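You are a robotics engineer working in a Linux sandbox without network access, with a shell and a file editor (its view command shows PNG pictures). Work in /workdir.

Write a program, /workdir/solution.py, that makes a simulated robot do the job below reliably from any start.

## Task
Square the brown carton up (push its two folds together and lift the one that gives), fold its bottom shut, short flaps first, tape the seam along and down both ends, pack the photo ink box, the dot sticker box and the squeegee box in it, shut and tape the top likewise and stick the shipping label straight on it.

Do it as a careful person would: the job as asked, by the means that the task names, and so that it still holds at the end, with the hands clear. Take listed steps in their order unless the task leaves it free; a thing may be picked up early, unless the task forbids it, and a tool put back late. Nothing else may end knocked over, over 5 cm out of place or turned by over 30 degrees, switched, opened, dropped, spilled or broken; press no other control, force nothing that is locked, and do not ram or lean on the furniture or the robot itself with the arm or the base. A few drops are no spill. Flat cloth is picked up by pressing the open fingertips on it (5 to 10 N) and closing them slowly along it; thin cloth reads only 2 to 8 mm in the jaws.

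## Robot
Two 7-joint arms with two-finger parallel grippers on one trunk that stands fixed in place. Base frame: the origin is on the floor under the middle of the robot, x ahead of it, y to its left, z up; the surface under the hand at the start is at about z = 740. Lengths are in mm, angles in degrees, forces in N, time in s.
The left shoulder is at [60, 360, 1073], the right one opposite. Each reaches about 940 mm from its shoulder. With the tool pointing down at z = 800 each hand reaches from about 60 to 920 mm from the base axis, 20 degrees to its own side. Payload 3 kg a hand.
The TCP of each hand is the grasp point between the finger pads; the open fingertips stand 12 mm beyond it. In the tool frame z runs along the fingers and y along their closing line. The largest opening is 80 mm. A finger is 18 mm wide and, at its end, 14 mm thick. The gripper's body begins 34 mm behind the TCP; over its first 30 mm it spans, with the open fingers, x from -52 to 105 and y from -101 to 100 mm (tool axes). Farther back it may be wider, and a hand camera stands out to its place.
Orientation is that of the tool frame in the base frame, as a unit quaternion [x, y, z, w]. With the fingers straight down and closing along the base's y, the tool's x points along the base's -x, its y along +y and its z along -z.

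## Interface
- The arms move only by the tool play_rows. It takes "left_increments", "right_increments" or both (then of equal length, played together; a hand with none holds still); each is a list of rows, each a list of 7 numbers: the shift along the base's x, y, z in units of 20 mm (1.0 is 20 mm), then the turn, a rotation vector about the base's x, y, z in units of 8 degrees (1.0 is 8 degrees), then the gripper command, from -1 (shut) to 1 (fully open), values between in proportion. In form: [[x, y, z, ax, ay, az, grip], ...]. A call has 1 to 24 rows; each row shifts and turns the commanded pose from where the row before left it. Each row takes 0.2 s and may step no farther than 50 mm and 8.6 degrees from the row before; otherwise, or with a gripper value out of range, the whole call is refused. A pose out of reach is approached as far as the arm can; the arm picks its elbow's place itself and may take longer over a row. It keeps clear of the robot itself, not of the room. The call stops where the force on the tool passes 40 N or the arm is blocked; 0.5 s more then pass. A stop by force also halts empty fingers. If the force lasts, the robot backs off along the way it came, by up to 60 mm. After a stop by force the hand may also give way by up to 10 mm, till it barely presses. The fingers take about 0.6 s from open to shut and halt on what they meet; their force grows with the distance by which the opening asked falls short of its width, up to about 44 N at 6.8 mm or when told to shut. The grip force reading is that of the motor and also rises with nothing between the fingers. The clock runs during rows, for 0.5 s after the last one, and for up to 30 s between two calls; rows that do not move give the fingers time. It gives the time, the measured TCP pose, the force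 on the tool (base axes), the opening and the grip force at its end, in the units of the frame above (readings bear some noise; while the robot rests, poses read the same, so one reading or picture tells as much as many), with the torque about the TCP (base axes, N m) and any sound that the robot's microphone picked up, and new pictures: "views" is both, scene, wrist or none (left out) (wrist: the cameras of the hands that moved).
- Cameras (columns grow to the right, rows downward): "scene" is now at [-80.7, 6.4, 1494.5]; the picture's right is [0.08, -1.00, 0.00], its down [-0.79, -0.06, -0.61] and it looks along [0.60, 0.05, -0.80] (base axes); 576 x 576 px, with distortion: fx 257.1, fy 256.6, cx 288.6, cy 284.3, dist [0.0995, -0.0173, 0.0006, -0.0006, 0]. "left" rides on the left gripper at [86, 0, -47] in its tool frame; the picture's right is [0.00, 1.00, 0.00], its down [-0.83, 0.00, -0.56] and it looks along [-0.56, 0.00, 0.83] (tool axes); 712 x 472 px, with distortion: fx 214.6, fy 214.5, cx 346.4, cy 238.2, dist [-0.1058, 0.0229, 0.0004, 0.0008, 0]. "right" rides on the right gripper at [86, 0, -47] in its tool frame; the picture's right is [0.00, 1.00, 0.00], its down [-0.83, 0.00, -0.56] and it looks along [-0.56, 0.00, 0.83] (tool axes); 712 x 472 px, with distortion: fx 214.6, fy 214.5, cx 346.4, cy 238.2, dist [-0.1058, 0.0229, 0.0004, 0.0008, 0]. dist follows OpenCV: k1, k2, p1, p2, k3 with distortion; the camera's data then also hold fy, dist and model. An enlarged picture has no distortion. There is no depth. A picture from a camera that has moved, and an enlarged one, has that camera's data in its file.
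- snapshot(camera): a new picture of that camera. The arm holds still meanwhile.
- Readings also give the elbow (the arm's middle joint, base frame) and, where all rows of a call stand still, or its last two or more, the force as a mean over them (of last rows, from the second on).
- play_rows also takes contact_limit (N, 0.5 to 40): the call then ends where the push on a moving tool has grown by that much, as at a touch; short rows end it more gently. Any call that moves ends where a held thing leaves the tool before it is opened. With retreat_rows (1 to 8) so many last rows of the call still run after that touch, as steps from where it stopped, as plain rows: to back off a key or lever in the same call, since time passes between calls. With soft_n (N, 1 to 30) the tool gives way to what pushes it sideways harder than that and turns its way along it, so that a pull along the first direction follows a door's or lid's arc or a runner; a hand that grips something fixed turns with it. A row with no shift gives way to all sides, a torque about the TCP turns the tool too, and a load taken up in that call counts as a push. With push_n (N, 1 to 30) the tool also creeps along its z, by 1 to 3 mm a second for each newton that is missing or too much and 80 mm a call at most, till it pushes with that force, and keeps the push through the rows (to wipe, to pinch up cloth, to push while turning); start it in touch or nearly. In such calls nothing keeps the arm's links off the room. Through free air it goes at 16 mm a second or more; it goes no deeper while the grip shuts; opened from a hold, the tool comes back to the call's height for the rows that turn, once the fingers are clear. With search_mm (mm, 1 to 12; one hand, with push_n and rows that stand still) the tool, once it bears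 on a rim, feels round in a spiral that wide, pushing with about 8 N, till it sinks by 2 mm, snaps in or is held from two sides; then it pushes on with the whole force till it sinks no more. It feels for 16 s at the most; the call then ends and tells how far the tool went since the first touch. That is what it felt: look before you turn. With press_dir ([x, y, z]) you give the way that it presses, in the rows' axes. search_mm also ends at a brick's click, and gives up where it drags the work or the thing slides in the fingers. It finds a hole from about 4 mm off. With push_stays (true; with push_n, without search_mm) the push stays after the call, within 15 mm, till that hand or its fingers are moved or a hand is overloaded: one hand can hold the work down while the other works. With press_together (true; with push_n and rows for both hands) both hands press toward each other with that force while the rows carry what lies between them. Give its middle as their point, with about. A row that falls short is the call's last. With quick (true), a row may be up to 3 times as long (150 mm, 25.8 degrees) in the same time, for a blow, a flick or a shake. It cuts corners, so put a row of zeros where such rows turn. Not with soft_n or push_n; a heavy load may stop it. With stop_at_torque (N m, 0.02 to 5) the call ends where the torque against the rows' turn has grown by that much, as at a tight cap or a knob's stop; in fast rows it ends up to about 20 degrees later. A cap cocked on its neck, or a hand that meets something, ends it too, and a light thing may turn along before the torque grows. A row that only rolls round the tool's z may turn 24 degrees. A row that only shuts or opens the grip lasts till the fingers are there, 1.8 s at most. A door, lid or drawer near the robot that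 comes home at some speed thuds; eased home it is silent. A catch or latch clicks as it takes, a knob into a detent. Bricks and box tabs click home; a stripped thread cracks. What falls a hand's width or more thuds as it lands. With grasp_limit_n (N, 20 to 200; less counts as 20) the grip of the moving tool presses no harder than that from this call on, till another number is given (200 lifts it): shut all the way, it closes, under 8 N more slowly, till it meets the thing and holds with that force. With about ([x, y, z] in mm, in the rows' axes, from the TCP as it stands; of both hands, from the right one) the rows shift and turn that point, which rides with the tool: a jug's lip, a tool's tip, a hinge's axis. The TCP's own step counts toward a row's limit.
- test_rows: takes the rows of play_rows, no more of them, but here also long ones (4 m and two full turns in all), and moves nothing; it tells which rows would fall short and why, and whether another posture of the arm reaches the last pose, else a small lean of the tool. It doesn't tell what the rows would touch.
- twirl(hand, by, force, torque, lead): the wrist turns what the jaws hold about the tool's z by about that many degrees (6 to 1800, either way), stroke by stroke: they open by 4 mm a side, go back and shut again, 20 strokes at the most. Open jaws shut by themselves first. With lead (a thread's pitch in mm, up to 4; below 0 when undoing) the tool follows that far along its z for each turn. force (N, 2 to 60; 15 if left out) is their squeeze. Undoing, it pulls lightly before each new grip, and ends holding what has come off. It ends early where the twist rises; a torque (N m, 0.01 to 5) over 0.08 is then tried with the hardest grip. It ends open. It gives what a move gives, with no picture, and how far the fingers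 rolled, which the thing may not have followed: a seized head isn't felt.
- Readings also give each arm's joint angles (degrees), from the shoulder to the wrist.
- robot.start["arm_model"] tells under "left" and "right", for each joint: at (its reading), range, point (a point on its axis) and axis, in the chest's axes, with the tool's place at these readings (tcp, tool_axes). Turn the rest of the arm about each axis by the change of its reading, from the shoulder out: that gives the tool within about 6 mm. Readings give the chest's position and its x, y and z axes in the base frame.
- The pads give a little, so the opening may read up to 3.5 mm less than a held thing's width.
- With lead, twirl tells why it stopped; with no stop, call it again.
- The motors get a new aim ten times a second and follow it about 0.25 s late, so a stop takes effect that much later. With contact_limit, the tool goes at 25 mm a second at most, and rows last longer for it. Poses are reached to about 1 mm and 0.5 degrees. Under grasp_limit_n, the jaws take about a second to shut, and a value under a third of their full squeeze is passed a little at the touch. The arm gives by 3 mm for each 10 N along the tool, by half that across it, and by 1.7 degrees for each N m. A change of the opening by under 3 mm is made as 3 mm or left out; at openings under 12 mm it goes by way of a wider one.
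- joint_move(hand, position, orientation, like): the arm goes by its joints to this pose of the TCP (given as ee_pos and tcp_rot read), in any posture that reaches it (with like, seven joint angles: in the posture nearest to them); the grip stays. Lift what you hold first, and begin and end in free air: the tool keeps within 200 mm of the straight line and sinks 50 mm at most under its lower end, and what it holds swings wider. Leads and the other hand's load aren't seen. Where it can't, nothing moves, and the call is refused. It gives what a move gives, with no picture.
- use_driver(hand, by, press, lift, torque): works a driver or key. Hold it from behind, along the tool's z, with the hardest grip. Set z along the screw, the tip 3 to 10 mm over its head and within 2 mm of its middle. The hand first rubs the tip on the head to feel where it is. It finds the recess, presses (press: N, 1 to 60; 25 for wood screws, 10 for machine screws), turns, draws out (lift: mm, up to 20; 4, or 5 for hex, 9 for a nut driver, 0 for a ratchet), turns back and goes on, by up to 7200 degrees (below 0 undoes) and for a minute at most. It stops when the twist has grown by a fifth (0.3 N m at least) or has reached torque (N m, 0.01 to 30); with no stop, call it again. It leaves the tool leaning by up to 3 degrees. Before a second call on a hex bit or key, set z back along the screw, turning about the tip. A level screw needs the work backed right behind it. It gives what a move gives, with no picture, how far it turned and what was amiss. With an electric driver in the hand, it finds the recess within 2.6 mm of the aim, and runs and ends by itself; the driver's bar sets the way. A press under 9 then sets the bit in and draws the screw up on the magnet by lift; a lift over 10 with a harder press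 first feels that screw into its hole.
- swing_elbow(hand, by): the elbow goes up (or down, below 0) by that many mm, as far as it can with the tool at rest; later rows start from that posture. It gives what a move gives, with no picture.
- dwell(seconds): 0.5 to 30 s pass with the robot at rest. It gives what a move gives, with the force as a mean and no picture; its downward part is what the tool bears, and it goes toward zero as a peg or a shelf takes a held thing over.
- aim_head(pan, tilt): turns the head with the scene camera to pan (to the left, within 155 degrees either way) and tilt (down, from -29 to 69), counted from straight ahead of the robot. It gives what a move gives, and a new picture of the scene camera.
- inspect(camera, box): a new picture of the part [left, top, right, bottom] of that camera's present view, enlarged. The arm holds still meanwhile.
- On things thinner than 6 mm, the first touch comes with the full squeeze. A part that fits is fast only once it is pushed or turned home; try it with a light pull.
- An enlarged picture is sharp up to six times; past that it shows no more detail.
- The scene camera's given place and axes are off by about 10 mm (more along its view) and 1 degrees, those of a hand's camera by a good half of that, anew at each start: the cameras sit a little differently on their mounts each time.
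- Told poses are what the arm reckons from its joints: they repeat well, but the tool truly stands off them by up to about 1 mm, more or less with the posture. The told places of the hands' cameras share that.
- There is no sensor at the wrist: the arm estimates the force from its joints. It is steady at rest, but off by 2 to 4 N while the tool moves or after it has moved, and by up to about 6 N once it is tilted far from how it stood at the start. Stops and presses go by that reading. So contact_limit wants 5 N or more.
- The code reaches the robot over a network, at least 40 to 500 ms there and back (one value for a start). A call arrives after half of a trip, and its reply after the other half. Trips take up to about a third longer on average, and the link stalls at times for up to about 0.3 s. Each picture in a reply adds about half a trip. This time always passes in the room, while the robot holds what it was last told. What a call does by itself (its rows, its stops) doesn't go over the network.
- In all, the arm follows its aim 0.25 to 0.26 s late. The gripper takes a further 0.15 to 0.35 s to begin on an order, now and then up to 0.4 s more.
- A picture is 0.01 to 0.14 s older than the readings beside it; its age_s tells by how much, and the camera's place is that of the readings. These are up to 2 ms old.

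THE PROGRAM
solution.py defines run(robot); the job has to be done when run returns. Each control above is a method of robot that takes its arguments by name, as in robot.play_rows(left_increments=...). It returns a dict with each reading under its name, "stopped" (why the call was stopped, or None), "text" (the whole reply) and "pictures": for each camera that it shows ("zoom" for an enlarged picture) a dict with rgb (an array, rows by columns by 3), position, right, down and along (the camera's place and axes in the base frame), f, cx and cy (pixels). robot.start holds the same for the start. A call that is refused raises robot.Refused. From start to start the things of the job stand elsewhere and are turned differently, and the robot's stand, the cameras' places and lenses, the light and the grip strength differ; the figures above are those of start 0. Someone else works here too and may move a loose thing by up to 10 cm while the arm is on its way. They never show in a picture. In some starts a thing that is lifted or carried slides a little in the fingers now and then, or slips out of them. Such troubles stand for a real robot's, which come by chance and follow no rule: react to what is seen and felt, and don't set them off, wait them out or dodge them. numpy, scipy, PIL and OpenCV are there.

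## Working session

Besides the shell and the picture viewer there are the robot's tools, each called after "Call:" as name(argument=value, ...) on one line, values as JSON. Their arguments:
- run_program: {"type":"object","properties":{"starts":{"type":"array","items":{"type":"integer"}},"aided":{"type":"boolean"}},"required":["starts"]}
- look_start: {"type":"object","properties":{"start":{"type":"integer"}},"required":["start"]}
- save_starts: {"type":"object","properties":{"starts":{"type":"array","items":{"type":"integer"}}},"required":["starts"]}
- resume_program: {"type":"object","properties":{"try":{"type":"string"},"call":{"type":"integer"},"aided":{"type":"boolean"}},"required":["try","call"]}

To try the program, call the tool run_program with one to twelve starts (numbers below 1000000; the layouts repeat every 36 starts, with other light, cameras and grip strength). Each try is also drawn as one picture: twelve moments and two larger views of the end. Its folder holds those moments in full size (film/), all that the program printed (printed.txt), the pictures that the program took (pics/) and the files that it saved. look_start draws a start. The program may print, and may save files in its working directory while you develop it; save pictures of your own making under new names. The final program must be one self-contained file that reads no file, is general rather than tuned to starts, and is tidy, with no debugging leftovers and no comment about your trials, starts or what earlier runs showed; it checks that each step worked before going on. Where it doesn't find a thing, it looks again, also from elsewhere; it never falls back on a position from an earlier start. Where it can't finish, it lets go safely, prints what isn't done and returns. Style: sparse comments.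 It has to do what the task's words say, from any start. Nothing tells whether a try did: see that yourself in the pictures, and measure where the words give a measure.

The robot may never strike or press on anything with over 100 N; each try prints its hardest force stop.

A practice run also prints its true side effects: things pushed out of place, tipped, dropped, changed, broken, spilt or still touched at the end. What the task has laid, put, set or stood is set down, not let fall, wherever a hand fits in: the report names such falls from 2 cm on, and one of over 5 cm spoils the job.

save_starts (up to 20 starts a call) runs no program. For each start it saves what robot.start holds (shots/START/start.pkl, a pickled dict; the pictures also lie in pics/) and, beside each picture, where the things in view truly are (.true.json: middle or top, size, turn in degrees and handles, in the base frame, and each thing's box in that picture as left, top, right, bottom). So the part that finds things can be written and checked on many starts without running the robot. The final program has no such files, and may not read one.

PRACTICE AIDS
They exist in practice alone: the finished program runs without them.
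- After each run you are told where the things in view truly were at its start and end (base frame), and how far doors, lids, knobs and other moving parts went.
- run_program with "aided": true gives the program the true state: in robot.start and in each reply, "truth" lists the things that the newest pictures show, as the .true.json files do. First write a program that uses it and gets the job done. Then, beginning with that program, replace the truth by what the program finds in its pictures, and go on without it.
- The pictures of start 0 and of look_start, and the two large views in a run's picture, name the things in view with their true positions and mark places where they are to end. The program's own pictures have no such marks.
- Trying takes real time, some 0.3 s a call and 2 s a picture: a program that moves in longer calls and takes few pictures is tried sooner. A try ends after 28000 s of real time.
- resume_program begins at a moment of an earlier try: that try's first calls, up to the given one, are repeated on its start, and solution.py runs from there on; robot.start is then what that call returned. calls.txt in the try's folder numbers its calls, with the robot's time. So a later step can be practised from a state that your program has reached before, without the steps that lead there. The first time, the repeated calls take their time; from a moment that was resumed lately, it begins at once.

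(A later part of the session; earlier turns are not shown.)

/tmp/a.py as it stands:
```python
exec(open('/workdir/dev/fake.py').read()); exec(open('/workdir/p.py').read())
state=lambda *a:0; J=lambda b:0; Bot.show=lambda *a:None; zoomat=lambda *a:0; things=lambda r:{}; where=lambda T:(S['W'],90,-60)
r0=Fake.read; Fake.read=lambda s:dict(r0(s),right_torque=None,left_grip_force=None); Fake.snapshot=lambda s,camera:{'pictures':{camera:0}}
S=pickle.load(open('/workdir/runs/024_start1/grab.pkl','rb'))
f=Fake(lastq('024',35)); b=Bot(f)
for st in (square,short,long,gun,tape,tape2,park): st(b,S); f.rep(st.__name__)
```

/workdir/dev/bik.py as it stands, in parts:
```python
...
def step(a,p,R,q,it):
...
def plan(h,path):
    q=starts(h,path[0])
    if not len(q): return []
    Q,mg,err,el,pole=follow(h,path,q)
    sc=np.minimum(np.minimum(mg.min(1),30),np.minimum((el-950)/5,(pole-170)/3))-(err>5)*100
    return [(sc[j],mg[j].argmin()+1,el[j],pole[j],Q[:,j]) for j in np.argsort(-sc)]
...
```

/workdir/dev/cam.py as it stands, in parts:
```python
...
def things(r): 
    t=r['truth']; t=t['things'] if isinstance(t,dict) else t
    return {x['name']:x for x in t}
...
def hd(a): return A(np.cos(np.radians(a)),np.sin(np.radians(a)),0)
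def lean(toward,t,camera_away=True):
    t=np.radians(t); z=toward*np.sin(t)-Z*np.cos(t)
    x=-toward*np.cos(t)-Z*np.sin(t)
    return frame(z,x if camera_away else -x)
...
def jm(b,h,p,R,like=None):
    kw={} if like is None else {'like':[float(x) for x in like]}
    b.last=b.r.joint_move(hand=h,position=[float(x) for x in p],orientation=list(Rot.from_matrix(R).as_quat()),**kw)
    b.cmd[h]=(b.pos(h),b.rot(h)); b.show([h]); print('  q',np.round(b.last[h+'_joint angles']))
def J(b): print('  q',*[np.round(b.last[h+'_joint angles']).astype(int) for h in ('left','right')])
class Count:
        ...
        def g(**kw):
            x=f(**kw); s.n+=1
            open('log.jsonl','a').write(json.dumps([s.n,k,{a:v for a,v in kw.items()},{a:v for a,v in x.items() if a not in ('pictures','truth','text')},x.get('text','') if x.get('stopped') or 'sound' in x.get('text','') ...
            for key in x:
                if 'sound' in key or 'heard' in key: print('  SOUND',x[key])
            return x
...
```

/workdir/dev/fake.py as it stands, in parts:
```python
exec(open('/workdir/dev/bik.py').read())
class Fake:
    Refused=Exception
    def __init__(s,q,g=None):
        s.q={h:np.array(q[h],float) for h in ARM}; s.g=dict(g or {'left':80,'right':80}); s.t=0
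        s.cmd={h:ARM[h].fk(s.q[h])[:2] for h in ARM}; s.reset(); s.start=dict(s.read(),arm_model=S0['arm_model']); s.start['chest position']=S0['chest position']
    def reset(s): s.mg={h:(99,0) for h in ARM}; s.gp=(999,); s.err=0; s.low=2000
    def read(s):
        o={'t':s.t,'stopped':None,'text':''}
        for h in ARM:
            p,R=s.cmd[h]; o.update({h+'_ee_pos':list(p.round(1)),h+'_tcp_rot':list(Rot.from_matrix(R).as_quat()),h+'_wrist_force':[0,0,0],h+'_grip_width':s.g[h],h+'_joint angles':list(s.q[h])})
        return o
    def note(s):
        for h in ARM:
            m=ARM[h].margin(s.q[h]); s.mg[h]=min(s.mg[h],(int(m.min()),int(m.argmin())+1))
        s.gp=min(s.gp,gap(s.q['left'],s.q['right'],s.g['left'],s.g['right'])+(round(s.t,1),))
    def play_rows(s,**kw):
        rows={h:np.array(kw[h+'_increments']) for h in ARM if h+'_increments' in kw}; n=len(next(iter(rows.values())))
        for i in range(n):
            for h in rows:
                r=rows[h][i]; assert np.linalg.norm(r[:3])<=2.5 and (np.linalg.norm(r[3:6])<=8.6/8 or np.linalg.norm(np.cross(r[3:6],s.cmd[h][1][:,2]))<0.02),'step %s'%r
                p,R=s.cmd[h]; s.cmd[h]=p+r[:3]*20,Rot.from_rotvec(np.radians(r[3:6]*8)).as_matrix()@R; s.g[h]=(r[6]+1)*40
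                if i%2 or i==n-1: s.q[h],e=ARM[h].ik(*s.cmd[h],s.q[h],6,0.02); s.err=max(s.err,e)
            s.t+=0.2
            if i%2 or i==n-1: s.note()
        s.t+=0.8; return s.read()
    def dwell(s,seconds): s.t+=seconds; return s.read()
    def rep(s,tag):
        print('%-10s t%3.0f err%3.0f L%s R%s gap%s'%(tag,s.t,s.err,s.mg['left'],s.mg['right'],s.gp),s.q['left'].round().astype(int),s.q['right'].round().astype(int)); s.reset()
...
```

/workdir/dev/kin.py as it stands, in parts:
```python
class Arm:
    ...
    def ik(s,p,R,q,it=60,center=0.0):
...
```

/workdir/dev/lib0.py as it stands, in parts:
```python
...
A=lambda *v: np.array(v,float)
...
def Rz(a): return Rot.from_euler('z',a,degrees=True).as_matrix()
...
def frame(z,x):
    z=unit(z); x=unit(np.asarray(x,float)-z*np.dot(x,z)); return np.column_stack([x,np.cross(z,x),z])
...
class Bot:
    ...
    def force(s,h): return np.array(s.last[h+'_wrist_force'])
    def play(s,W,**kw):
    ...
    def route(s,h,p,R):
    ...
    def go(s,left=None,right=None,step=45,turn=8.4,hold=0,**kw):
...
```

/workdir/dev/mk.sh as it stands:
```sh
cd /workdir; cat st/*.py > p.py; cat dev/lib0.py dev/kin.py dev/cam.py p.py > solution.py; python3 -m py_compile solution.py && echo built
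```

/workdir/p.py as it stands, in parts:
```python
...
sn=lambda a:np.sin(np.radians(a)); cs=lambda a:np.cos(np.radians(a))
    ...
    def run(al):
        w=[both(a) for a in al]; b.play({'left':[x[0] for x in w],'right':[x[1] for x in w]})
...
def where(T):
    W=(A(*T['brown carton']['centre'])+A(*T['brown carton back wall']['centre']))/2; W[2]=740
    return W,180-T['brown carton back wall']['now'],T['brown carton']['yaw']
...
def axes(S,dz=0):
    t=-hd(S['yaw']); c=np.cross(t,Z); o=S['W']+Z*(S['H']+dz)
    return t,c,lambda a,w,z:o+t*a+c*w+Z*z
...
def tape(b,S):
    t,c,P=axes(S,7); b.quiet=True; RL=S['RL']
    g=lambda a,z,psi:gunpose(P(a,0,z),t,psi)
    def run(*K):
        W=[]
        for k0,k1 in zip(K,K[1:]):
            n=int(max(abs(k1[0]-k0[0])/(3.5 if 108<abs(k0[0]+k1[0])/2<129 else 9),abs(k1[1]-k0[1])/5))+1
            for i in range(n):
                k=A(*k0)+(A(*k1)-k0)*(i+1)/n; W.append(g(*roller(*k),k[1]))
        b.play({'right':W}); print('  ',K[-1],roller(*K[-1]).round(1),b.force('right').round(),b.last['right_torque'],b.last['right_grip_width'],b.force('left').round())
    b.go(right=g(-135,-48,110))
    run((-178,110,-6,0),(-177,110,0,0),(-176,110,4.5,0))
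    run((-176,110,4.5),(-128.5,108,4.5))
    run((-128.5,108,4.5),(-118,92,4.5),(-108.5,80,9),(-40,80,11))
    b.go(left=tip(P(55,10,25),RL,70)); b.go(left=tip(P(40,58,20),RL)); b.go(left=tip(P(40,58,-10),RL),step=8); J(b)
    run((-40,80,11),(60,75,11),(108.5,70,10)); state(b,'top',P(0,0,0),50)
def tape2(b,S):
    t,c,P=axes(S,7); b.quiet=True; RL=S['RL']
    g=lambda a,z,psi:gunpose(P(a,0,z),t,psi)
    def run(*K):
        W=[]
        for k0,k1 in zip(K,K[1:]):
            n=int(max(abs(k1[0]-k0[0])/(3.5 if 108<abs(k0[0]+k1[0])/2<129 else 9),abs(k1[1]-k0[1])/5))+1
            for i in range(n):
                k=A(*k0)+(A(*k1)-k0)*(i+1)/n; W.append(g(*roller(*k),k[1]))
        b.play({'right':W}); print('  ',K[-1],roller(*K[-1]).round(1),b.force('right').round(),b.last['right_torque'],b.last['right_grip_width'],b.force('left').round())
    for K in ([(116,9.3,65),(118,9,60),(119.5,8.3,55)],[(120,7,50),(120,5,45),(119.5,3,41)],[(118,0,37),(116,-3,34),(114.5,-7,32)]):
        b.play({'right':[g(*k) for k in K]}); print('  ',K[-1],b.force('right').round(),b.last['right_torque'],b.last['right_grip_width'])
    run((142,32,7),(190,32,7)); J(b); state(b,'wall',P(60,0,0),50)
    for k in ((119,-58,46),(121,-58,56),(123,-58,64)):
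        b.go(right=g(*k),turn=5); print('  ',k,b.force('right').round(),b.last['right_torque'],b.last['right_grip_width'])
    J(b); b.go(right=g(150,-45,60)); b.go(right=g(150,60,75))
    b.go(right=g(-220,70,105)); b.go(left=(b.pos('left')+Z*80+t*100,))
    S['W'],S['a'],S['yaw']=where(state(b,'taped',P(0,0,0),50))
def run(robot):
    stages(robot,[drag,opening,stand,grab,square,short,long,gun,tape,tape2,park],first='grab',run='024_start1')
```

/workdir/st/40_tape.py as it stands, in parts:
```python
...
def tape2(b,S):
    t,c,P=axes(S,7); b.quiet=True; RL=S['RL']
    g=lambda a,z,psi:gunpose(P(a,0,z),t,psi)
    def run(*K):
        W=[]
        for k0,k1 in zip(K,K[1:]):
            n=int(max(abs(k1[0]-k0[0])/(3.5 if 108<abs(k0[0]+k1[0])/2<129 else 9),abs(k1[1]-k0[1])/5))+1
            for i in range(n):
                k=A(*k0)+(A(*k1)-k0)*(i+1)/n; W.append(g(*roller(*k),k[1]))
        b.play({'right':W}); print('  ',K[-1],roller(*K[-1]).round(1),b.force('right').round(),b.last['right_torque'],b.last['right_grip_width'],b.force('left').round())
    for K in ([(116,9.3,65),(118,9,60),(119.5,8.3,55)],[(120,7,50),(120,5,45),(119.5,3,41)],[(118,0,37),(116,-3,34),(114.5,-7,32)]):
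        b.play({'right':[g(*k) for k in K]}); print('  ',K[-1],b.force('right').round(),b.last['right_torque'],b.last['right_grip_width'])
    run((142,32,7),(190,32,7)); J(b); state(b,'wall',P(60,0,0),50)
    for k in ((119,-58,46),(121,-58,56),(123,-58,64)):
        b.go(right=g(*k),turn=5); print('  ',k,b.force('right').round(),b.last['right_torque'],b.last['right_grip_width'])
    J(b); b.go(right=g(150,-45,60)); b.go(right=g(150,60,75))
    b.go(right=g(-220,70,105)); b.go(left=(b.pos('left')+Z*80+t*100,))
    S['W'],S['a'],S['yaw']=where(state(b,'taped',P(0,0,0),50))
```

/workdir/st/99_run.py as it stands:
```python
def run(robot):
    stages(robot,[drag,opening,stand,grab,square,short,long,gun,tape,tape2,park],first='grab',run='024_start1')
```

View /workdir/pics/m.png

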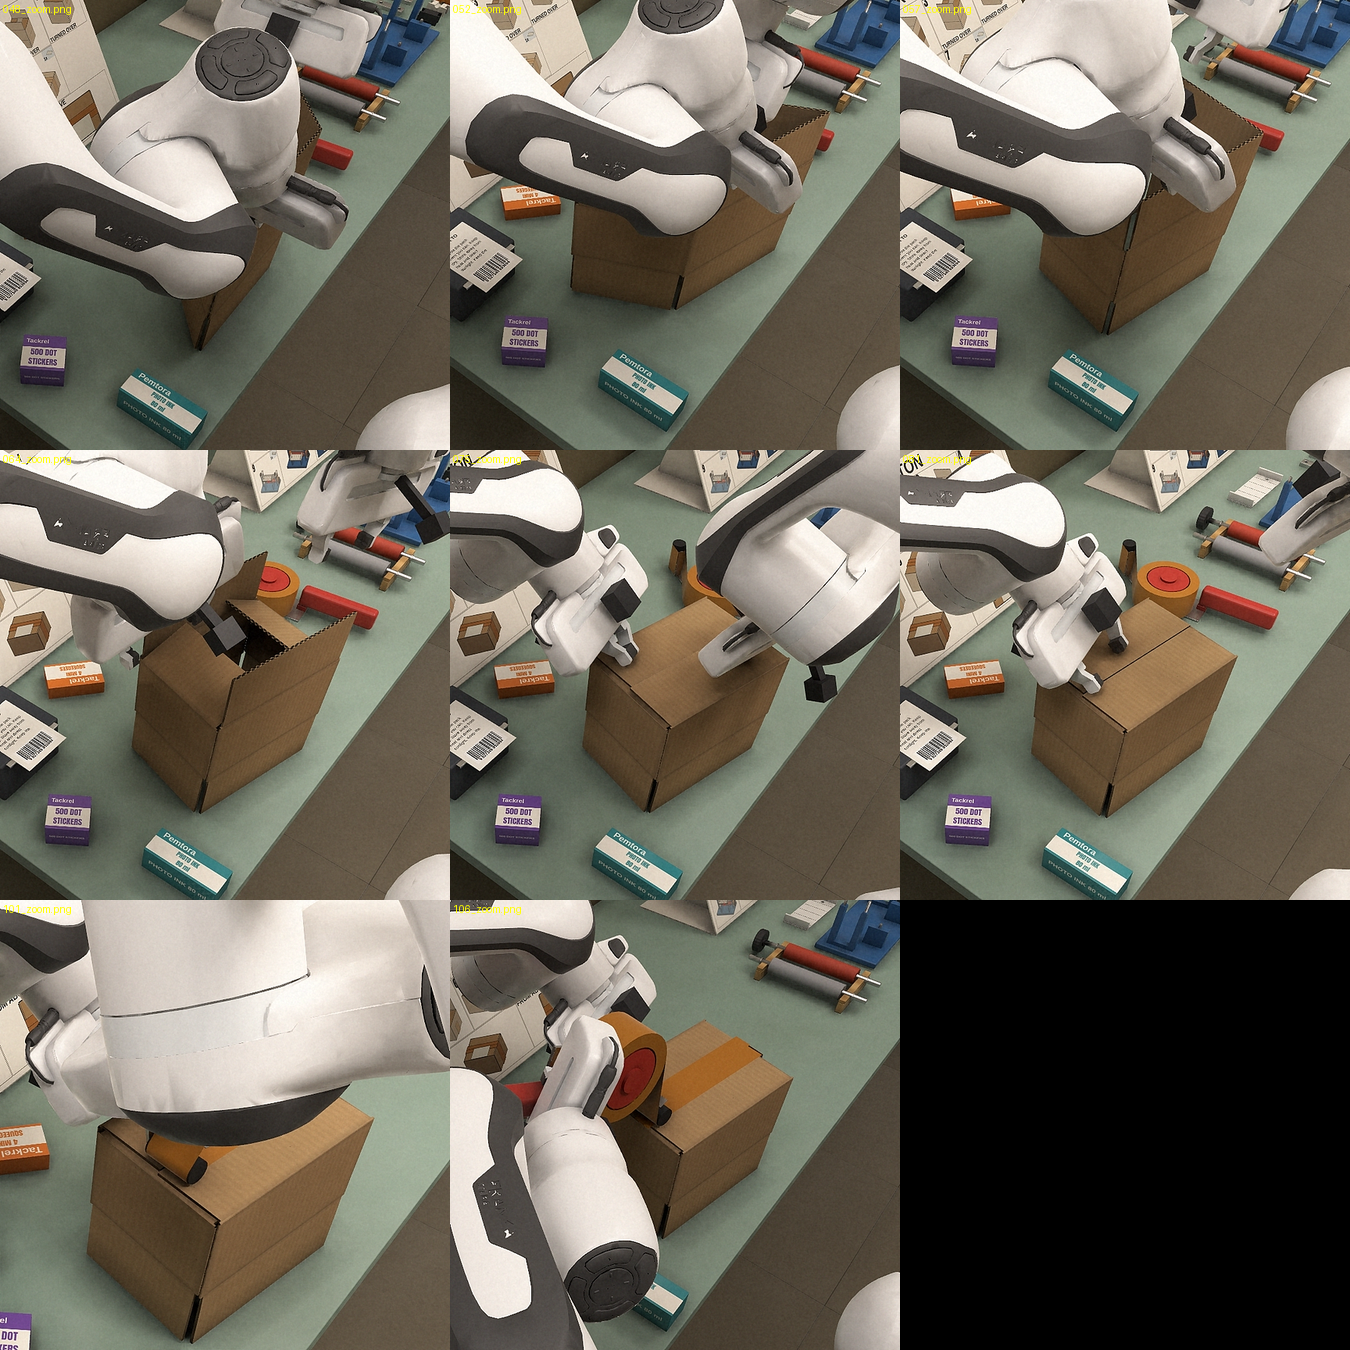

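```bash
cd /workdir
cat > dev/plan.py <<'E'
def between(path,step=30,turn=0.12):
    out=[path[0][:2]]
    for p1,R1,*_ in path[1:]:
        p,R=out[-1]; rv=Rot.from_matrix(R1@R.T).as_rotvec()
        n=int(max(np.linalg.norm(p1-p)/step,np.linalg.norm(rv)/turn))+1
        out+=[(p+(p1-p)*k/n,Rot.from_rotvec(rv*k/n).as_matrix()@R) for k in range(1,n+1)]
    return out
class Chain:
    def __init__(s,arm,side):
        s.a=arm; s.side=side; s.lo,s.hi=arm.lim.T
        s.seeds=s.lo+(s.hi-s.lo)*np.random.default_rng(0).uniform(0.1,0.9,(160,7))
    def fk(s,q):
        a=s.a; n=len(q); R=np.tile(np.eye(3),(n,1,1)); t=np.zeros((n,3)); P=np.empty((n,7,3)); W=np.empty((n,7,3))
        an=np.radians(q-a.q0)[:,:,None,None]; si,co=np.sin(an),1-np.cos(an)
        for i in range(7):
            P[:,i]=R@a.P[i]+t; W[:,i]=R@a.W[i]
            R=R+R@(si[:,i]*a.K[i]+co[:,i]*a.K2[i]); t=P[:,i]-R@a.P[i]
        return R@a.tcp+t,R@a.R,P,W
    def solve(s,p,R,q,steps,clip=False):
        for k in range(steps+1):
            f=p1,R1,P,W=s.fk(q)
            e=np.hstack([(p-p1)/1000,Rot.from_matrix(R@R1.transpose(0,2,1)).as_rotvec()])
            if k==steps: return q,np.linalg.norm(e*[1000,1000,1000,300,300,300],axis=1),f
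            Jt=np.concatenate([np.cross(W,p1[:,None]-P)/1000,W],2)
            dq=(Jt@np.linalg.solve(Jt.transpose(0,2,1)@Jt+1e-5*np.eye(6),e[...,None]))[...,0]
            q=q+np.degrees(dq*np.minimum(1,0.4/(abs(dq).max(1,keepdims=True)+1e-9)))
            if clip: q=np.clip(q,s.lo+3,s.hi-3)
    def balls(s,f):
        p,R,P,W=f; W=W*np.where(np.arange(7)%2,1,-s.side)[:,None]
        C=[(P[:,2]-k*W[:,2],60) for k in (220,150,80)]+[(P[:,3]+k*W[:,3],60) for k in (-60,0,60)]
        C+=[(P[:,4]-k*W[:,4],60) for k in (300,220)]+[(P[:,4]-k*W[:,4]-75*W[:,5],35) for k in (150,80)]
        C+=[(P[:,5]+k*W[:,5],60) for k in (-70,10)]+[(P[:,6]-k*W[:,6],46) for k in (160,95,30)]
        C+=[(p+R@A(0,y,-70),30) for y in (-75,-25,25,75)]+[(p+R@A(92,0,-62),20)]
        return np.stack([c for c,_ in C],1),A(*[r for _,r in C])
    def follow(s,path,q,other=None):
        score=np.full(len(q),30.0)
        for p,R in path:
            q,err,f=s.solve(p,R,q,2); B,r=s.balls(f)
            score=np.min([score,np.minimum(q-s.lo,s.hi-q).min(1),np.where(err>5,-50,99),(f[2][:,3,2]-950)/5,
                          (np.linalg.norm(f[2][:,3,:2]-A(-110,0),axis=1)-170)/3],0)
            if other is not None:
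                score=np.minimum(score,((np.linalg.norm(B[:,:,None]-other[0],axis=3)-r[:,None]-other[1]).min((1,2))-25)/1.5)
        return q,score
    def postures(s,p,R,q):
        Q,err,_=s.solve(p,R,np.vstack([q,s.seeds]),35,True); keep=[]
        for x in Q[err<2]:
            if all(abs(x-y).max()>6 for y in keep): keep.append(x)
        return np.array(keep).reshape(-1,7)
OTHER={'left':'right','right':'left'}
def ready(b,h,path,avoid=True,good=18):
    if not hasattr(b,'chain'): b.chain={k:Chain(b.arm[k],1 if k=='left' else -1) for k in b.arm}
    ch=b.chain[h]; q=b.q(h); p,R=path[0][:2]; fine=between(path); other=None
    if avoid:
        o=b.chain[OTHER[h]]; B,r=o.balls(o.fk(b.q(OTHER[h])[None])); other=B[0],r
    way,dist,ang=b.route(h,p,R)
    direct=ch.follow([way(k) for k in np.linspace(0,1,int(dist/30+ang/7)+2)]+fine,q[None],other)[1][0]
    if direct<good:
        Q=ch.postures(p,R,q); score=ch.follow(fine,Q,other)[1]
        if len(Q):
            j=np.argmax(np.minimum(score,26)-np.linalg.norm(Q-q,axis=1)/30)
            print('  ready',h,'direct %.0f'%direct,'jm %.0f of %.0f'%(score[j],score.max()),Q[j].round())
            if score[j]>direct+3:
                jm(b,h,p,R,Q[j]); 
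    b.go(**{h:path[0]})
E
sed -i 's#cat dev/lib0.py dev/kin.py dev/cam.py p.py#cat dev/lib0.py dev/kin.py dev/cam.py dev/plan.py p.py#' dev/mk.sh
cat > st/30_gun.py <<'E'
GX,LAM=35,30
def gunpose(P,s,psi):
    x=-cs(psi)*s-sn(psi)*Z; y=-sn(psi)*s+cs(psi)*Z; z=np.cross(x,y)
    return P-(235-GX)*x+33*y, frame(-z*cs(LAM)+x*sn(LAM),-x),0
SWEEP=[(-190,-20,108),(-112,-46,108),(-112,5,108),(-105,9,80),(-40,10,80),(110,9,75),(135,14,60),(130,-4,36),(114,-55,34),(124,-58,64)]
def gun(b,S):
    G=S['O']+A(622,-399,29)+hd(50)*GX; R=lean(hd(50),LAM); b.quiet=True
    t,c,P=axes(S,7); path=[gunpose(P(a,0,z),t,psi) for a,z,psi in SWEEP]; up=(G+Z*300-hd(50)*100,R,0)
    ready(b,'right',[(G+Z*200-hd(50)*40,R,60),(G,R),up,path[0],path[1]],avoid=False)
    b.go(right=(G+Z*40,R,60))
    b.go(right=(G,R,60),step=15); b.quiet=False
    b.go(right=(G,R,0),hold=2); b.quiet=True
    b.go(right=up); J(b)
    b.go(right=path[0]); J(b)
    ready(b,'right',path,avoid=False); J(b)
def park(b,S):
    G=S['O']+A(622,-399,29)+hd(50)*GX; R=lean(hd(50),LAM); b.quiet=True
    b.go(right=(G+Z*300-hd(50)*100,R,0)); J(b)
    b.go(right=(G+Z*40,R,0)); b.quiet=False
    b.go(right=(G+Z*1.5,R,0),step=8)
    b.go(right=(None,None,60),hold=2); b.quiet=True
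    b.go(right=(G+Z*220-hd(50)*60,R,60)); print(things(b.r.snapshot(camera='scene')).get('red tape gun'))
E
python3 - <<'E'
s=open('st/40_tape.py').read()
a=s.index("    for K in ([(116"); e=s.index("    run((142,32,7)")
s=s[:a]+"""    for K in ([(119,9,75),(124,9,73),(130,11,68),(135,13,60)],[(136,10,52),(135,6,44),(134,2,38),(132,-2,34),(128,-3,34)],[(124,-3,34),(120,-3,34),(117,-3,34),(114.5,-3,34)]):
        b.play({'right':[g(*k) for k in K]}); print('  ',K[-1],b.force('right').round(),b.last['right_torque'],b.last['right_grip_width'])
    run((138,34,7),(160,34,7))
    run((160,34,7),(190,34,7))"""+s[e+len("    run((142,32,7),(190,32,7))"):]
s=s.replace("(60,75,11),(108.5,70,10)","(60,78,11),(108.5,76,10)").replace(",110,",",108,").replace("-48,110","-48,108")
open('st/40_tape.py','w').write(s)
s=open('dev/fake.py').read()
s=s.replace("if i%2 or i==n-1: s.q[h],e=ARM[h].ik(*s.cmd[h],s.q[h],6,0.02); s.err=max(s.err,e)","q,e,_=step(ARM[h],s.cmd[h][0][None],s.cmd[h][1][None],s.q[h][None],2); s.q[h]=q[0]; s.err=max(s.err,e[0])")
s=s.replace("    def dwell(","""    def joint_move(s,hand,position,orientation,like):
        s.q[hand]=np.array(like); s.cmd[hand]=A(*position),Rot.from_quat(orientation).as_matrix(); s.t+=3; return s.read()
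    def dwell(""")
s=s.replace("class Fake","exec(open('/workdir/dev/plan.py').read())\nclass Fake")
open('dev/fake.py','w').write(s)
E
sed -i "s/first='grab',run='024_start1'/first='long',run='037_start1'/" st/99_run.py; sh dev/mk.sh
sed -i "s#024_start1/grab.pkl#037_start1/long.pkl#; s#lastq('024',35)#lastq('037',60)#; s#(square,short,long,gun#(gun#" /tmp/a.py; time python3 /tmp/a.py | grep -v None
```

```text
built
  ready right direct -70 jm 8 of 8 [-53.  59.  53.  69. -18.  56. -63.]
  q [-53.  59.  53.  69. -18.  56. -63.]
  ready right direct -14 jm 7 of 7 [ -91.   92.   97.  110.  -56.   43. -198.]
  q [ -91.   92.   97.  110.  -56.   43. -198.]
gun        t 23 err  0 L(39, 2) R(7, 2) gap(247, 'hand', 'hand', 16.6) [  8  60  52  78   3  51 -88] [ -91   92   97  110  -56   43 -198]
tape       t 40 err  0 L(34, 2) R(7, 2) gap(54, 'l6', 'finger', 39.6) [  9  64  50  68   2  58 -90] [ -98   64  118  156 -112   35 -126]
tape2      t 61 err  0 L(34, 2) R(11, 4) gap(51, 'l6', 'finger', 40.8) [-12  45  61  98   9  53 -92] [ -87   86  104  102  -52   49 -198]
park       t 75 err  0 L(54, 2) R(15, 2) gap(358, 'finger', 'l4', 70.0) [-12  45  61  98   9  53 -92] [-59  62  62  71 -27  59 -60]
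real	0m3.878s
user	0m1.672s
sys	0m0.119s
```

```bash
cd /workdir; sed -i 's/SWEEP=\[(-190,-20,108)/SWEEP=[(-150,-10,102)/' st/30_gun.py; sed -i 's/b.go(right=g(-220,70,105))/b.go(right=g(-120,90,95))/' st/40_tape.py; sh dev/mk.sh; python3 /tmp/a.py | grep -v None
```

```text
built
  ready right direct -70 jm 13 of 13 [-53.  59.  53.  69. -18.  56. -63.]
  q [-53.  59.  53.  69. -18.  56. -63.]
  ready right direct -14 jm 13 of 13 [ -96.   82.   94.  122.  -56.   32. -194.]
  q [ -96.   82.   94.  122.  -56.   32. -194.]
gun        t 23 err  0 L(39, 2) R(14, 7) gap(212, 'hand', 'hand', 16.6) [  8  60  52  78   3  51 -88] [ -96   82   94  122  -56   32 -194]
tape       t 40 err  0 L(34, 2) R(13, 2) gap(54, 'l6', 'finger', 39.4) [  9  64  50  68   2  58 -90] [-105   54  122  154 -112   25 -120]
tape2      t 61 err  0 L(34, 2) R(12, 4) gap(51, 'l6', 'finger', 40.6) [-12  45  61  98   9  53 -92] [ -99   74  106  125  -56   34 -187]
park       t 74 err  0 L(54, 2) R(18, 2) gap(286, 'hand', 'hand', 61.0) [-12  45  61  98   9  53 -92] [-56  58  56  71 -19  57 -63]
```

Call:
resume_program(try="037_start1", call=60, aided=true)

```text
start 1: the program crashed; ended at 133 s after 9 calls; force stops 0; side effects: order back bottom is still touched; order front bottom is still touched; order gun is still touched; picture: runs/038_start1/film.png
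truly, at the start (base frame, mm): brown carton middle [562.0, -244.0, 742.0], turned -45.0 degrees; photo ink box middle [346.0, -192.0, 761.0], turned -134.0 degrees; brown carton inside top [531.0, -275.0, 818.0], turned -45.0 degrees; dot sticker box middle [436.0, -50.0, 759.0], turned -100.0 degrees; squeegee box middle [716.0, -85.0, 752.0], turned 94.0 degrees; shipping label middle [548.0, 11.0, 815.0], turned -45.0 degrees; label feeder middle [566.0, 29.0, 777.0], turned -45.0 degrees; brown carton back bottom flap middle [605.0, -413.0, 751.0], turned to 0.0 degrees (shut 90.0, open 0.0); brown carton front bottom flap middle [499.0, -307.0, 742.0], turned to 0.0 degrees (shut 90.0, open 0.0); brown carton left bottom flap middle [481.0, -283.0, 748.0], turned to 0.0 degrees (shut 90.0, open 0.0); brown carton left top flap middle [601.0, -163.0, 748.0], turned to 0.0 degrees (shut 90.0, open 0.0); brown carton back wall middle [668.0, -350.0, 751.0], turned to 178.0 degrees (shut 90.0, open 0.0); brown carton front top flap middle [625.0, -181.0, 742.0], turned to 0.0 degrees (shut 90.0, open 0.0); light switch rocker middle [872.0, 165.0, 1193.0], turned to 7.0 degrees (shut -7.0, open 7.0); brown carton left wall middle [541.0, -223.0, 748.0], turned to 2.0 degrees (shut 90.0, open 0.0); carton leaflet middle [915.0, -40.0, 873.0], turned -45.0 degrees
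truly, at the end (base frame, mm): brown carton middle [493.0, -325.0, 866.0], turned -56.0 degrees; photo ink box middle [346.0, -192.0, 761.0], turned -134.0 degrees; brown carton inside top [557.0, -282.0, 911.0], turned -56.0 degrees; dot sticker box middle [436.0, -50.0, 759.0], turned -100.0 degrees; squeegee box middle [716.0, -85.0, 752.0], turned 94.0 degrees; shipping label middle [548.0, 11.0, 815.0], turned -45.0 degrees; brown carton left bottom flap middle [519.0, -228.0, 913.0], turned to 90.0 degrees (shut 90.0, open 0.0); brown carton back bottom flap middle [591.0, -264.0, 917.0], turned to 90.3 degrees (shut 90.0, open 0.0); brown carton front bottom flap middle [525.0, -304.0, 917.0], turned to 90.3 degrees (shut 90.0, open 0.0); red tape gun middle [688.0, -472.0, 1036.0], turned 117.0 degrees; brown carton left wall middle [498.0, -195.0, 866.0], turned to 88.2 degrees (shut 90.0, open 0.0); brown carton back wall middle [623.0, -243.0, 866.0], turned to 91.8 degrees (shut 90.0, open 0.0); brown carton right bottom flap middle [597.0, -340.0, 913.0], turned to 90.0 degrees (shut 90.0, open 0.0); brown carton left top flap middle [498.0, -195.0, 781.0], turned to -1.0 degrees (shut 90.0, open 0.0); brown carton right wall middle [617.0, -373.0, 866.0], turned to 88.2 degrees (shut 90.0, open 0.0); brown carton front top flap middle [492.0, -325.0, 778.0], turned to -0.9 degrees (shut 90.0, open 0.0)
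truly, parts that move: brown carton back bottom flap turns from 90 (shut) to 0 (open) degrees: 0 at the start, -0.7 to 90.3 on the way, 90.3 at the end; brown carton front bottom flap turns from 90 (shut) to 0 (open) degrees: 0 at the start, -0.1 to 90.3 on the way, 90.3 at the end; brown carton left bottom flap turns from 90 (shut) to 0 (open) degrees: 0 at the start, -2.4 to 128.3 on the way, 90 at the end; brown carton left top flap turns from 90 (shut) to 0 (open) degrees: 0 at the start, -1 to 0 on the way, -1 at the end; brown carton back wall turns from 90 (shut) to 0 (open) degrees: 178 at the start, 49.4 to 178 on the way, 91.8 at the end; brown carton front top flap turns from 90 (shut) to 0 (open) degrees: 0 at the start, -0.9 to 2.2 on the way, -0.9 at the end; light switch rocker turns from -7 (shut) to 7 (open) degrees: 7 at the start, 7 to 7 on the way, 7 at the end; brown carton left wall turns from 90 (shut) to 0 (open) degrees: 2 at the start, 2 to 130.6 on the way, 88.2 at the end
  ready right direct -70 jm 13 of 13 [-53.  60.  53.  69. -18.  56. -63.]
t115.4 r [823.8, -567.1, 969.6] F[1 1 0] w0 
  q [-52.  58.  52.  69. -16.  55. -64.]
t122.9 r [849.7, -535.8, 769.0] F[ 2 -1  3] w22 
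  q [  8  60  52  78   3  51 -88] [-59  50  55  69 -13  65 -66]
  q [  8  60  52  78   3  51 -88] [-79  10  63 121  72  43  82]
  ready right direct -14 jm 13 of 13 [ -96.   82.   94.  122.  -56.   32. -194.]
Traceback (most recent call last):
  File "solution.py", line 439, in run
    stages(robot,[drag,opening,stand,grab,square,short,long,gun,tape,tape2,park],first='long',run='037_start1')
    ~~~~~~^^^^^^^^^^^^^^^^^^^^^^^^^^^^^^^^^^^^^^^^^^^^^^^^^^^^^^^^^^^^^^^^^^^^^^^^^^^^^^^^^^^^^^^^^^^^^^^^^^^^^
  File "solution.py", line 178, in stages
    if f(b,S) is False: break
       ~^^^^^
  File "solution.py", line 388, in gun
    ready(b,'right',path,avoid=False); J(b)
    ~~~~~^^^^^^^^^^^^^^^^^^^^^^^^^^^^
  File "solution.py", line 246, in ready
    jm(b,h,p,R,Q[j]);
    ~~^^^^^^^^^^^^^^
  File "solution.py", line 154, in jm
    b.last=b.r.joint_move(hand=h,position=[float(x) for x in p],orientation=list(Rot.from_matrix(R).as_quat()),**kw)
           ~~~~~~~~~~~~~~^^^^^^^^^^^^^^^^^^^^^^^^^^^^^^^^^^^^^^^^^^^^^^^^^^^^^^^^^^^^^^^^^^^^^^^^^^^^^^^^^^^^^^^^^^^
  File "solution.py", line 162, in g
    x=f(**kw); s.n+=1
Refused: it found no way there; nothing moved
```

```bash
cd /workdir; python3 - <<'E'
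s=open('dev/plan.py').read()
a=s.index('def between'); e=s.index('class Chain')
s='''def glide(a,b,round_=False):
    (p0,R0),(p,R)=a[:2],b[:2]
    ax=np.cross(R0[:,2],R[:,2]); sw=ax/(np.linalg.norm(ax)+1e-12)*np.arctan2(np.linalg.norm(ax),R0[:,2]@R[:,2])
    M=(Rot.from_rotvec(sw).as_matrix()@R0).T@R; tw=np.degrees(np.arctan2(M[1,0],M[0,0]))
    if round_: tw-=360*np.sign(tw)
    return (lambda k:(p0+(p-p0)*k,Rot.from_rotvec(sw*k).as_matrix()@R0@Rz(tw*k))),np.linalg.norm(p-p0),np.hypot(tw,np.degrees(np.linalg.norm(sw))),tw
def between(path,round_=False):
    out=[]
    for a,b in zip(path,path[1:]):
        f,dist,ang,_=glide(a,b,round_ and not out); n=int(max(dist/30,ang/7))+1
        out+=[f(k/n) for k in range(1,n+1)]
    return out or [path[0][:2]]
'''+s[e:]
s=s[:s.index('def ready')]+'''def chain(b,h):
    if not hasattr(b,'chain'): b.chain={k:Chain(b.arm[k],1 if k=='left' else -1) for k in b.arm}
    return b.chain[h]
def ways(b,h,path,other=None):
    path=[b.cmd[h]]+list(path)
    return max((chain(b,h).follow(between(path,r),b.q(h)[None],other)[1][0]-r*2,r) for r in ((False,True) if abs(glide(*path[:2])[3])>60 else (False,)))
def route(b,h,p,R):
    p0,R0=b.cmd[h]; goal=(p0 if p is None else np.asarray(p,float),R0 if R is None else R)
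    r=b.__dict__.pop('round_',None)
    if r is None: r=abs(glide(b.cmd[h],goal)[3])>60 and ways(b,h,[goal])[1]
    return glide(b.cmd[h],goal,r)[:3]
Bot.route=route
def ready(b,h,path,avoid=True,good=14):
    ch=chain(b,h); q=b.q(h); p,R=path[0][:2]; other=None
    if avoid:
        o=chain(b,OTHER[h]); B,r=o.balls(o.fk(b.q(OTHER[h])[None])); other=B[0],r
    direct,round_=ways(b,h,path,other); print('  ready',h,'direct %.0f'%direct,round_)
    if direct<good:
        Q=ch.postures(p,R,q); score=ch.follow(between(path),Q,other)[1]
        for j in np.argsort(np.linalg.norm(Q-q,axis=1)/30-np.minimum(score,26))[:3]:
            if score[j]<direct+3: break
            print('   jm %.0f of %.0f'%(score[j],score.max()),Q[j].round())
            try: jm(b,h,p,R,Q[j]); round_=False; break
            except b.r.Refused as e: print('   refused',e)
    b.round_=round_; b.go(**{h:path[0]})
'''
open('dev/plan.py','w').write(s)
s=open('st/30_gun.py').read()
s=s.replace("""    ready(b,'right',[(G+Z*200-hd(50)*40,R,60),(G,R),up,path[0],path[1]],avoid=False)""","""    via=gunpose(P(-200,0,40),Rz(-45)@t,90); print([round(glide(*x)[3]) for x in ((up,via),(via,path[0]))])
    ready(b,'right',[(G+Z*200-hd(50)*40,R,60),(G,R),up,via]+path,avoid=False)""").replace("""    b.go(right=path[0]); J(b)
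""","""    b.go(right=via); J(b)
""").replace("""    b.go(right=(G+Z*300-hd(50)*100,R,0)); J(b)
    b.go(right=(G+Z*40""","""    t,c,P=axes(S,7); b.go(right=gunpose(P(-200,0,40),Rz(-45)@t,90))
    b.go(right=(G+Z*300-hd(50)*100,R,0)); J(b)
    b.go(right=(G+Z*40""")
open('st/30_gun.py','w').write(s)
E
sh dev/mk.sh; python3 /tmp/a.py | grep -v None
```

```text
built
[-133, -13]
  ready right direct -93 False
   jm 11 of 13 [-59.  70.  70.  68. -39.  61. -55.]
  q [-59.  70.  70.  68. -39.  61. -55.]
  ready right direct 13 False
gun        t 19 err  1 L(39, 2) R(11, 2) gap(207, 'hand', 'hand', 16.8) [  8  60  52  78   3  51 -88] [ -96   82   94  122  -57   32 -194]
tape       t 36 err  0 L(34, 2) R(13, 2) gap(54, 'l6', 'finger', 35.6) [  9  64  50  68   2  58 -90] [-105   54  122  154 -112   25 -120]
tape2      t 57 err  0 L(34, 2) R(12, 4) gap(51, 'l6', 'finger', 36.8) [-12  45  61  98   9  53 -92] [ -99   74  106  125  -56   34 -187]
park       t 72 err  0 L(54, 2) R(16, 2) gap(248, 'hand', 'hand', 58.4) [-12  45  61  98   9  53 -92] [-58  61  61  71 -25  59 -61]
```

Call:
resume_program(try="037_start1", call=60, aided=true)

```text
start 1: the program ran to its end; ended at 190 s after 38 calls; force stops 0; side effects: none; picture: runs/039_start1/film.png
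truly, at the start (base frame, mm): brown carton middle [562.0, -244.0, 742.0], turned -45.0 degrees; photo ink box middle [346.0, -192.0, 761.0], turned -134.0 degrees; brown carton inside top [531.0, -275.0, 818.0], turned -45.0 degrees; dot sticker box middle [436.0, -50.0, 759.0], turned -100.0 degrees; squeegee box middle [716.0, -85.0, 752.0], turned 94.0 degrees; shipping label middle [548.0, 11.0, 815.0], turned -45.0 degrees; label feeder middle [566.0, 29.0, 777.0], turned -45.0 degrees; brown carton back bottom flap middle [605.0, -413.0, 751.0], turned to 0.0 degrees (shut 90.0, open 0.0); brown carton front bottom flap middle [499.0, -307.0, 742.0], turned to 0.0 degrees (shut 90.0, open 0.0); brown carton left bottom flap middle [481.0, -283.0, 748.0], turned to 0.0 degrees (shut 90.0, open 0.0); brown carton left top flap middle [601.0, -163.0, 748.0], turned to 0.0 degrees (shut 90.0, open 0.0); brown carton back wall middle [668.0, -350.0, 751.0], turned to 178.0 degrees (shut 90.0, open 0.0); brown carton front top flap middle [625.0, -181.0, 742.0], turned to 0.0 degrees (shut 90.0, open 0.0); light switch rocker middle [872.0, 165.0, 1193.0], turned to 7.0 degrees (shut -7.0, open 7.0); brown carton left wall middle [541.0, -223.0, 748.0], turned to 2.0 degrees (shut 90.0, open 0.0); carton leaflet middle [915.0, -40.0, 873.0], turned -45.0 degrees
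truly, at the end (base frame, mm): brown carton middle [491.0, -319.0, 866.0], turned -54.0 degrees; photo ink box middle [346.0, -192.0, 761.0], turned -134.0 degrees; brown carton inside top [553.0, -274.0, 911.0], turned -54.0 degrees; dot sticker box middle [436.0, -50.0, 759.0], turned -100.0 degrees; squeegee box middle [716.0, -85.0, 752.0], turned 94.0 degrees; shipping label middle [548.0, 11.0, 815.0], turned -45.0 degrees; brown carton left bottom flap middle [513.0, -221.0, 913.0], turned to 89.9 degrees (shut 90.0, open 0.0); brown carton left wall middle [491.0, -189.0, 866.0], turned to 88.1 degrees (shut 90.0, open 0.0); brown carton back bottom flap middle [587.0, -254.0, 917.0], turned to 90.2 degrees (shut 90.0, open 0.0); brown carton front bottom flap middle [522.0, -297.0, 917.0], turned to 90.2 degrees (shut 90.0, open 0.0); brown carton back wall middle [617.0, -232.0, 866.0], turned to 91.9 degrees (shut 90.0, open 0.0); brown carton right bottom flap middle [596.0, -330.0, 913.0], turned to 89.9 degrees (shut 90.0, open 0.0); brown carton left top flap middle [491.0, -189.0, 782.0], turned to -0.9 degrees (shut 90.0, open 0.0); red tape gun middle [877.0, -482.0, 769.0], turned 50.0 degrees; brown carton back top flap middle [617.0, -232.0, 778.0], turned to 1.3 degrees (shut 90.0, open 0.0); label feeder middle [566.0, 29.0, 777.0], turned -45.0 degrees
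truly, parts that move: brown carton back bottom flap turns from 90 (shut) to 0 (open) degrees: 0 at the start, 0 to 90.3 on the way, 90.2 at the end; brown carton front bottom flap turns from 90 (shut) to 0 (open) degrees: 0 at the start, 0 to 90.3 on the way, 90.2 at the end; brown carton left bottom flap turns from 90 (shut) to 0 (open) degrees: 0 at the start, 0 to 90 on the way, 89.9 at the end; brown carton left top flap turns from 90 (shut) to 0 (open) degrees: 0 at the start, -1 to 0 on the way, -0.9 at the end; brown carton back wall turns from 90 (shut) to 0 (open) degrees: 178 at the start, 91.8 to 178 on the way, 91.9 at the end; brown carton front top flap turns from 90 (shut) to 0 (open) degrees: 0 at the start, -0.8 to 0 on the way, -0.8 at the end; light switch rocker turns from -7 (shut) to 7 (open) degrees: 7 at the start, 7 to 7 on the way, 7 at the end; brown carton left wall turns from 90 (shut) to 0 (open) degrees: 2 at the start, 2 to 88.2 on the way, 88.1 at the end
[-133, -13]
  ready right direct -93 False
   jm 11 of 13 [-59.  70.  70.  68. -39.  61. -55.]
t115.8 r [823.7, -566.5, 968.8] F[0 2 0] w0 
  q [-58.  68.  67.  68. -36.  60. -57.]
t123.3 r [849.8, -536.4, 769.1] F[0 0 1] w22 
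  q [  8  60  52  78   3  51 -88] [-65  60  72  68 -31  69 -58]
  q [  8  60  52  78   3  51 -88] [-110   33  100  126 -104   18 -103]
  ready right direct 13 False
  q [  8  60  52  78   3  51 -88] [ -96   82   94  122  -56   32 -194]
== gun call 68 real 31
  SOUND rip
   (-176, 108, 4.5, 0) [-112.2  -42.9] [ 3. -3. -5.] [-0.45, -0.65, -0.25] 22.1 [-1.  0. 11.]
  SOUND rip
   (-128.5, 108, 4.5) [-110.7    5.9] [ 1.  0. -5.] [-0.19, -0.16, -0.21] 22.1 [-2.  1. 11.]
  SOUND rip
   (-40, 80, 11) [-36.2  10.1] [ 1. -1.  4.] [0.02, -0.21, 0.0] 21.8 [-1.  0. 11.]
  q [  8  63  50  69   2  58 -90] [-107   55  103  144  -91   10 -156]
  SOUND rip, rip, rip
   (108.5, 76, 10) [113.4  10. ] [ 2.  0. -4.] [0.22, -0.1, 0.18] 21.8 [-3.  7. 15.]
top [493.0, -325.0, 866.0] -56.0 90 kbf90 ktf4 kw92 fbf90 lbf90 ltf-1 lw88 rbf90 rw88
== tape call 77 real 53
   (135, 13, 60) [ 1.  0. -3.] [0.17, 0.08, 0.01] 21.8
   (128, -3, 34) [ 0.  1. -3.] [0.16, 0.14, -0.19] 21.8
  SOUND rip
   (114.5, -3, 34) [-3.  5. -2.] [0.55, 0.51, -0.07] 22.4
  SOUND rip
   (160, 34, 7) [113. -25.] [-2.  3. -4.] [0.64, 0.29, 0.3] 22.4 [-1.  5. 15.]
  SOUND rip
   (190, 34, 7) [113. -55.] [-2.  4. -2.] [0.39, 0.54, 0.19] 22.8 [-1.  4. 15.]
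  q [  8  63  50  69   2  58 -90] [ -88   22  137  161 -126   60  -98]
wall [494.0, -326.0, 866.0] -56.0 90 kbf90 ktf4 kw92 fbf90 lbf90 ltf-1 lw88 rbf90 rw88
   (119, -58, 46) [-1.  1. -3.] [0.01, 0.09, -0.32] 22.8
   (121, -58, 56) [-2.  4. -1.] [0.12, 0.14, -0.42] 22.8
   (123, -58, 64) [-6.  8.  3.] [0.45, 0.51, -0.43] 22.8
  q [  8  64  50  68   2  58 -90] [ -99   44  124  159 -131   35 -100]
  SOUND snap
taped [491.0, -319.0, 866.0] -54.0 90 kbf90 ktf1 kw92 fbf90 lbf90 ltf-1 lw88 rbf90
== tape2 call 91 real 78
  q [-13  45  62  98   7  54 -90] [-65  62  74  67 -34  70 -57]
t185.4 r [850.7, -538.6, 771.7] F[ 1  2 -2] w22 
t187.2 r [850.8, -538.6, 771.9] F[0 2 1] w60 
{'name': 'red tape gun', 'centre': [877.0, -482.0, 769.0], 'size': [307.0, 125.0, 58.0], 'yaw': 50.0, 'tilt': 0, 'foot_top_z': [740.0, 798.0], 'handles': [[831.0, -565.0, 769.0]]}
== park call 98 real 94
```

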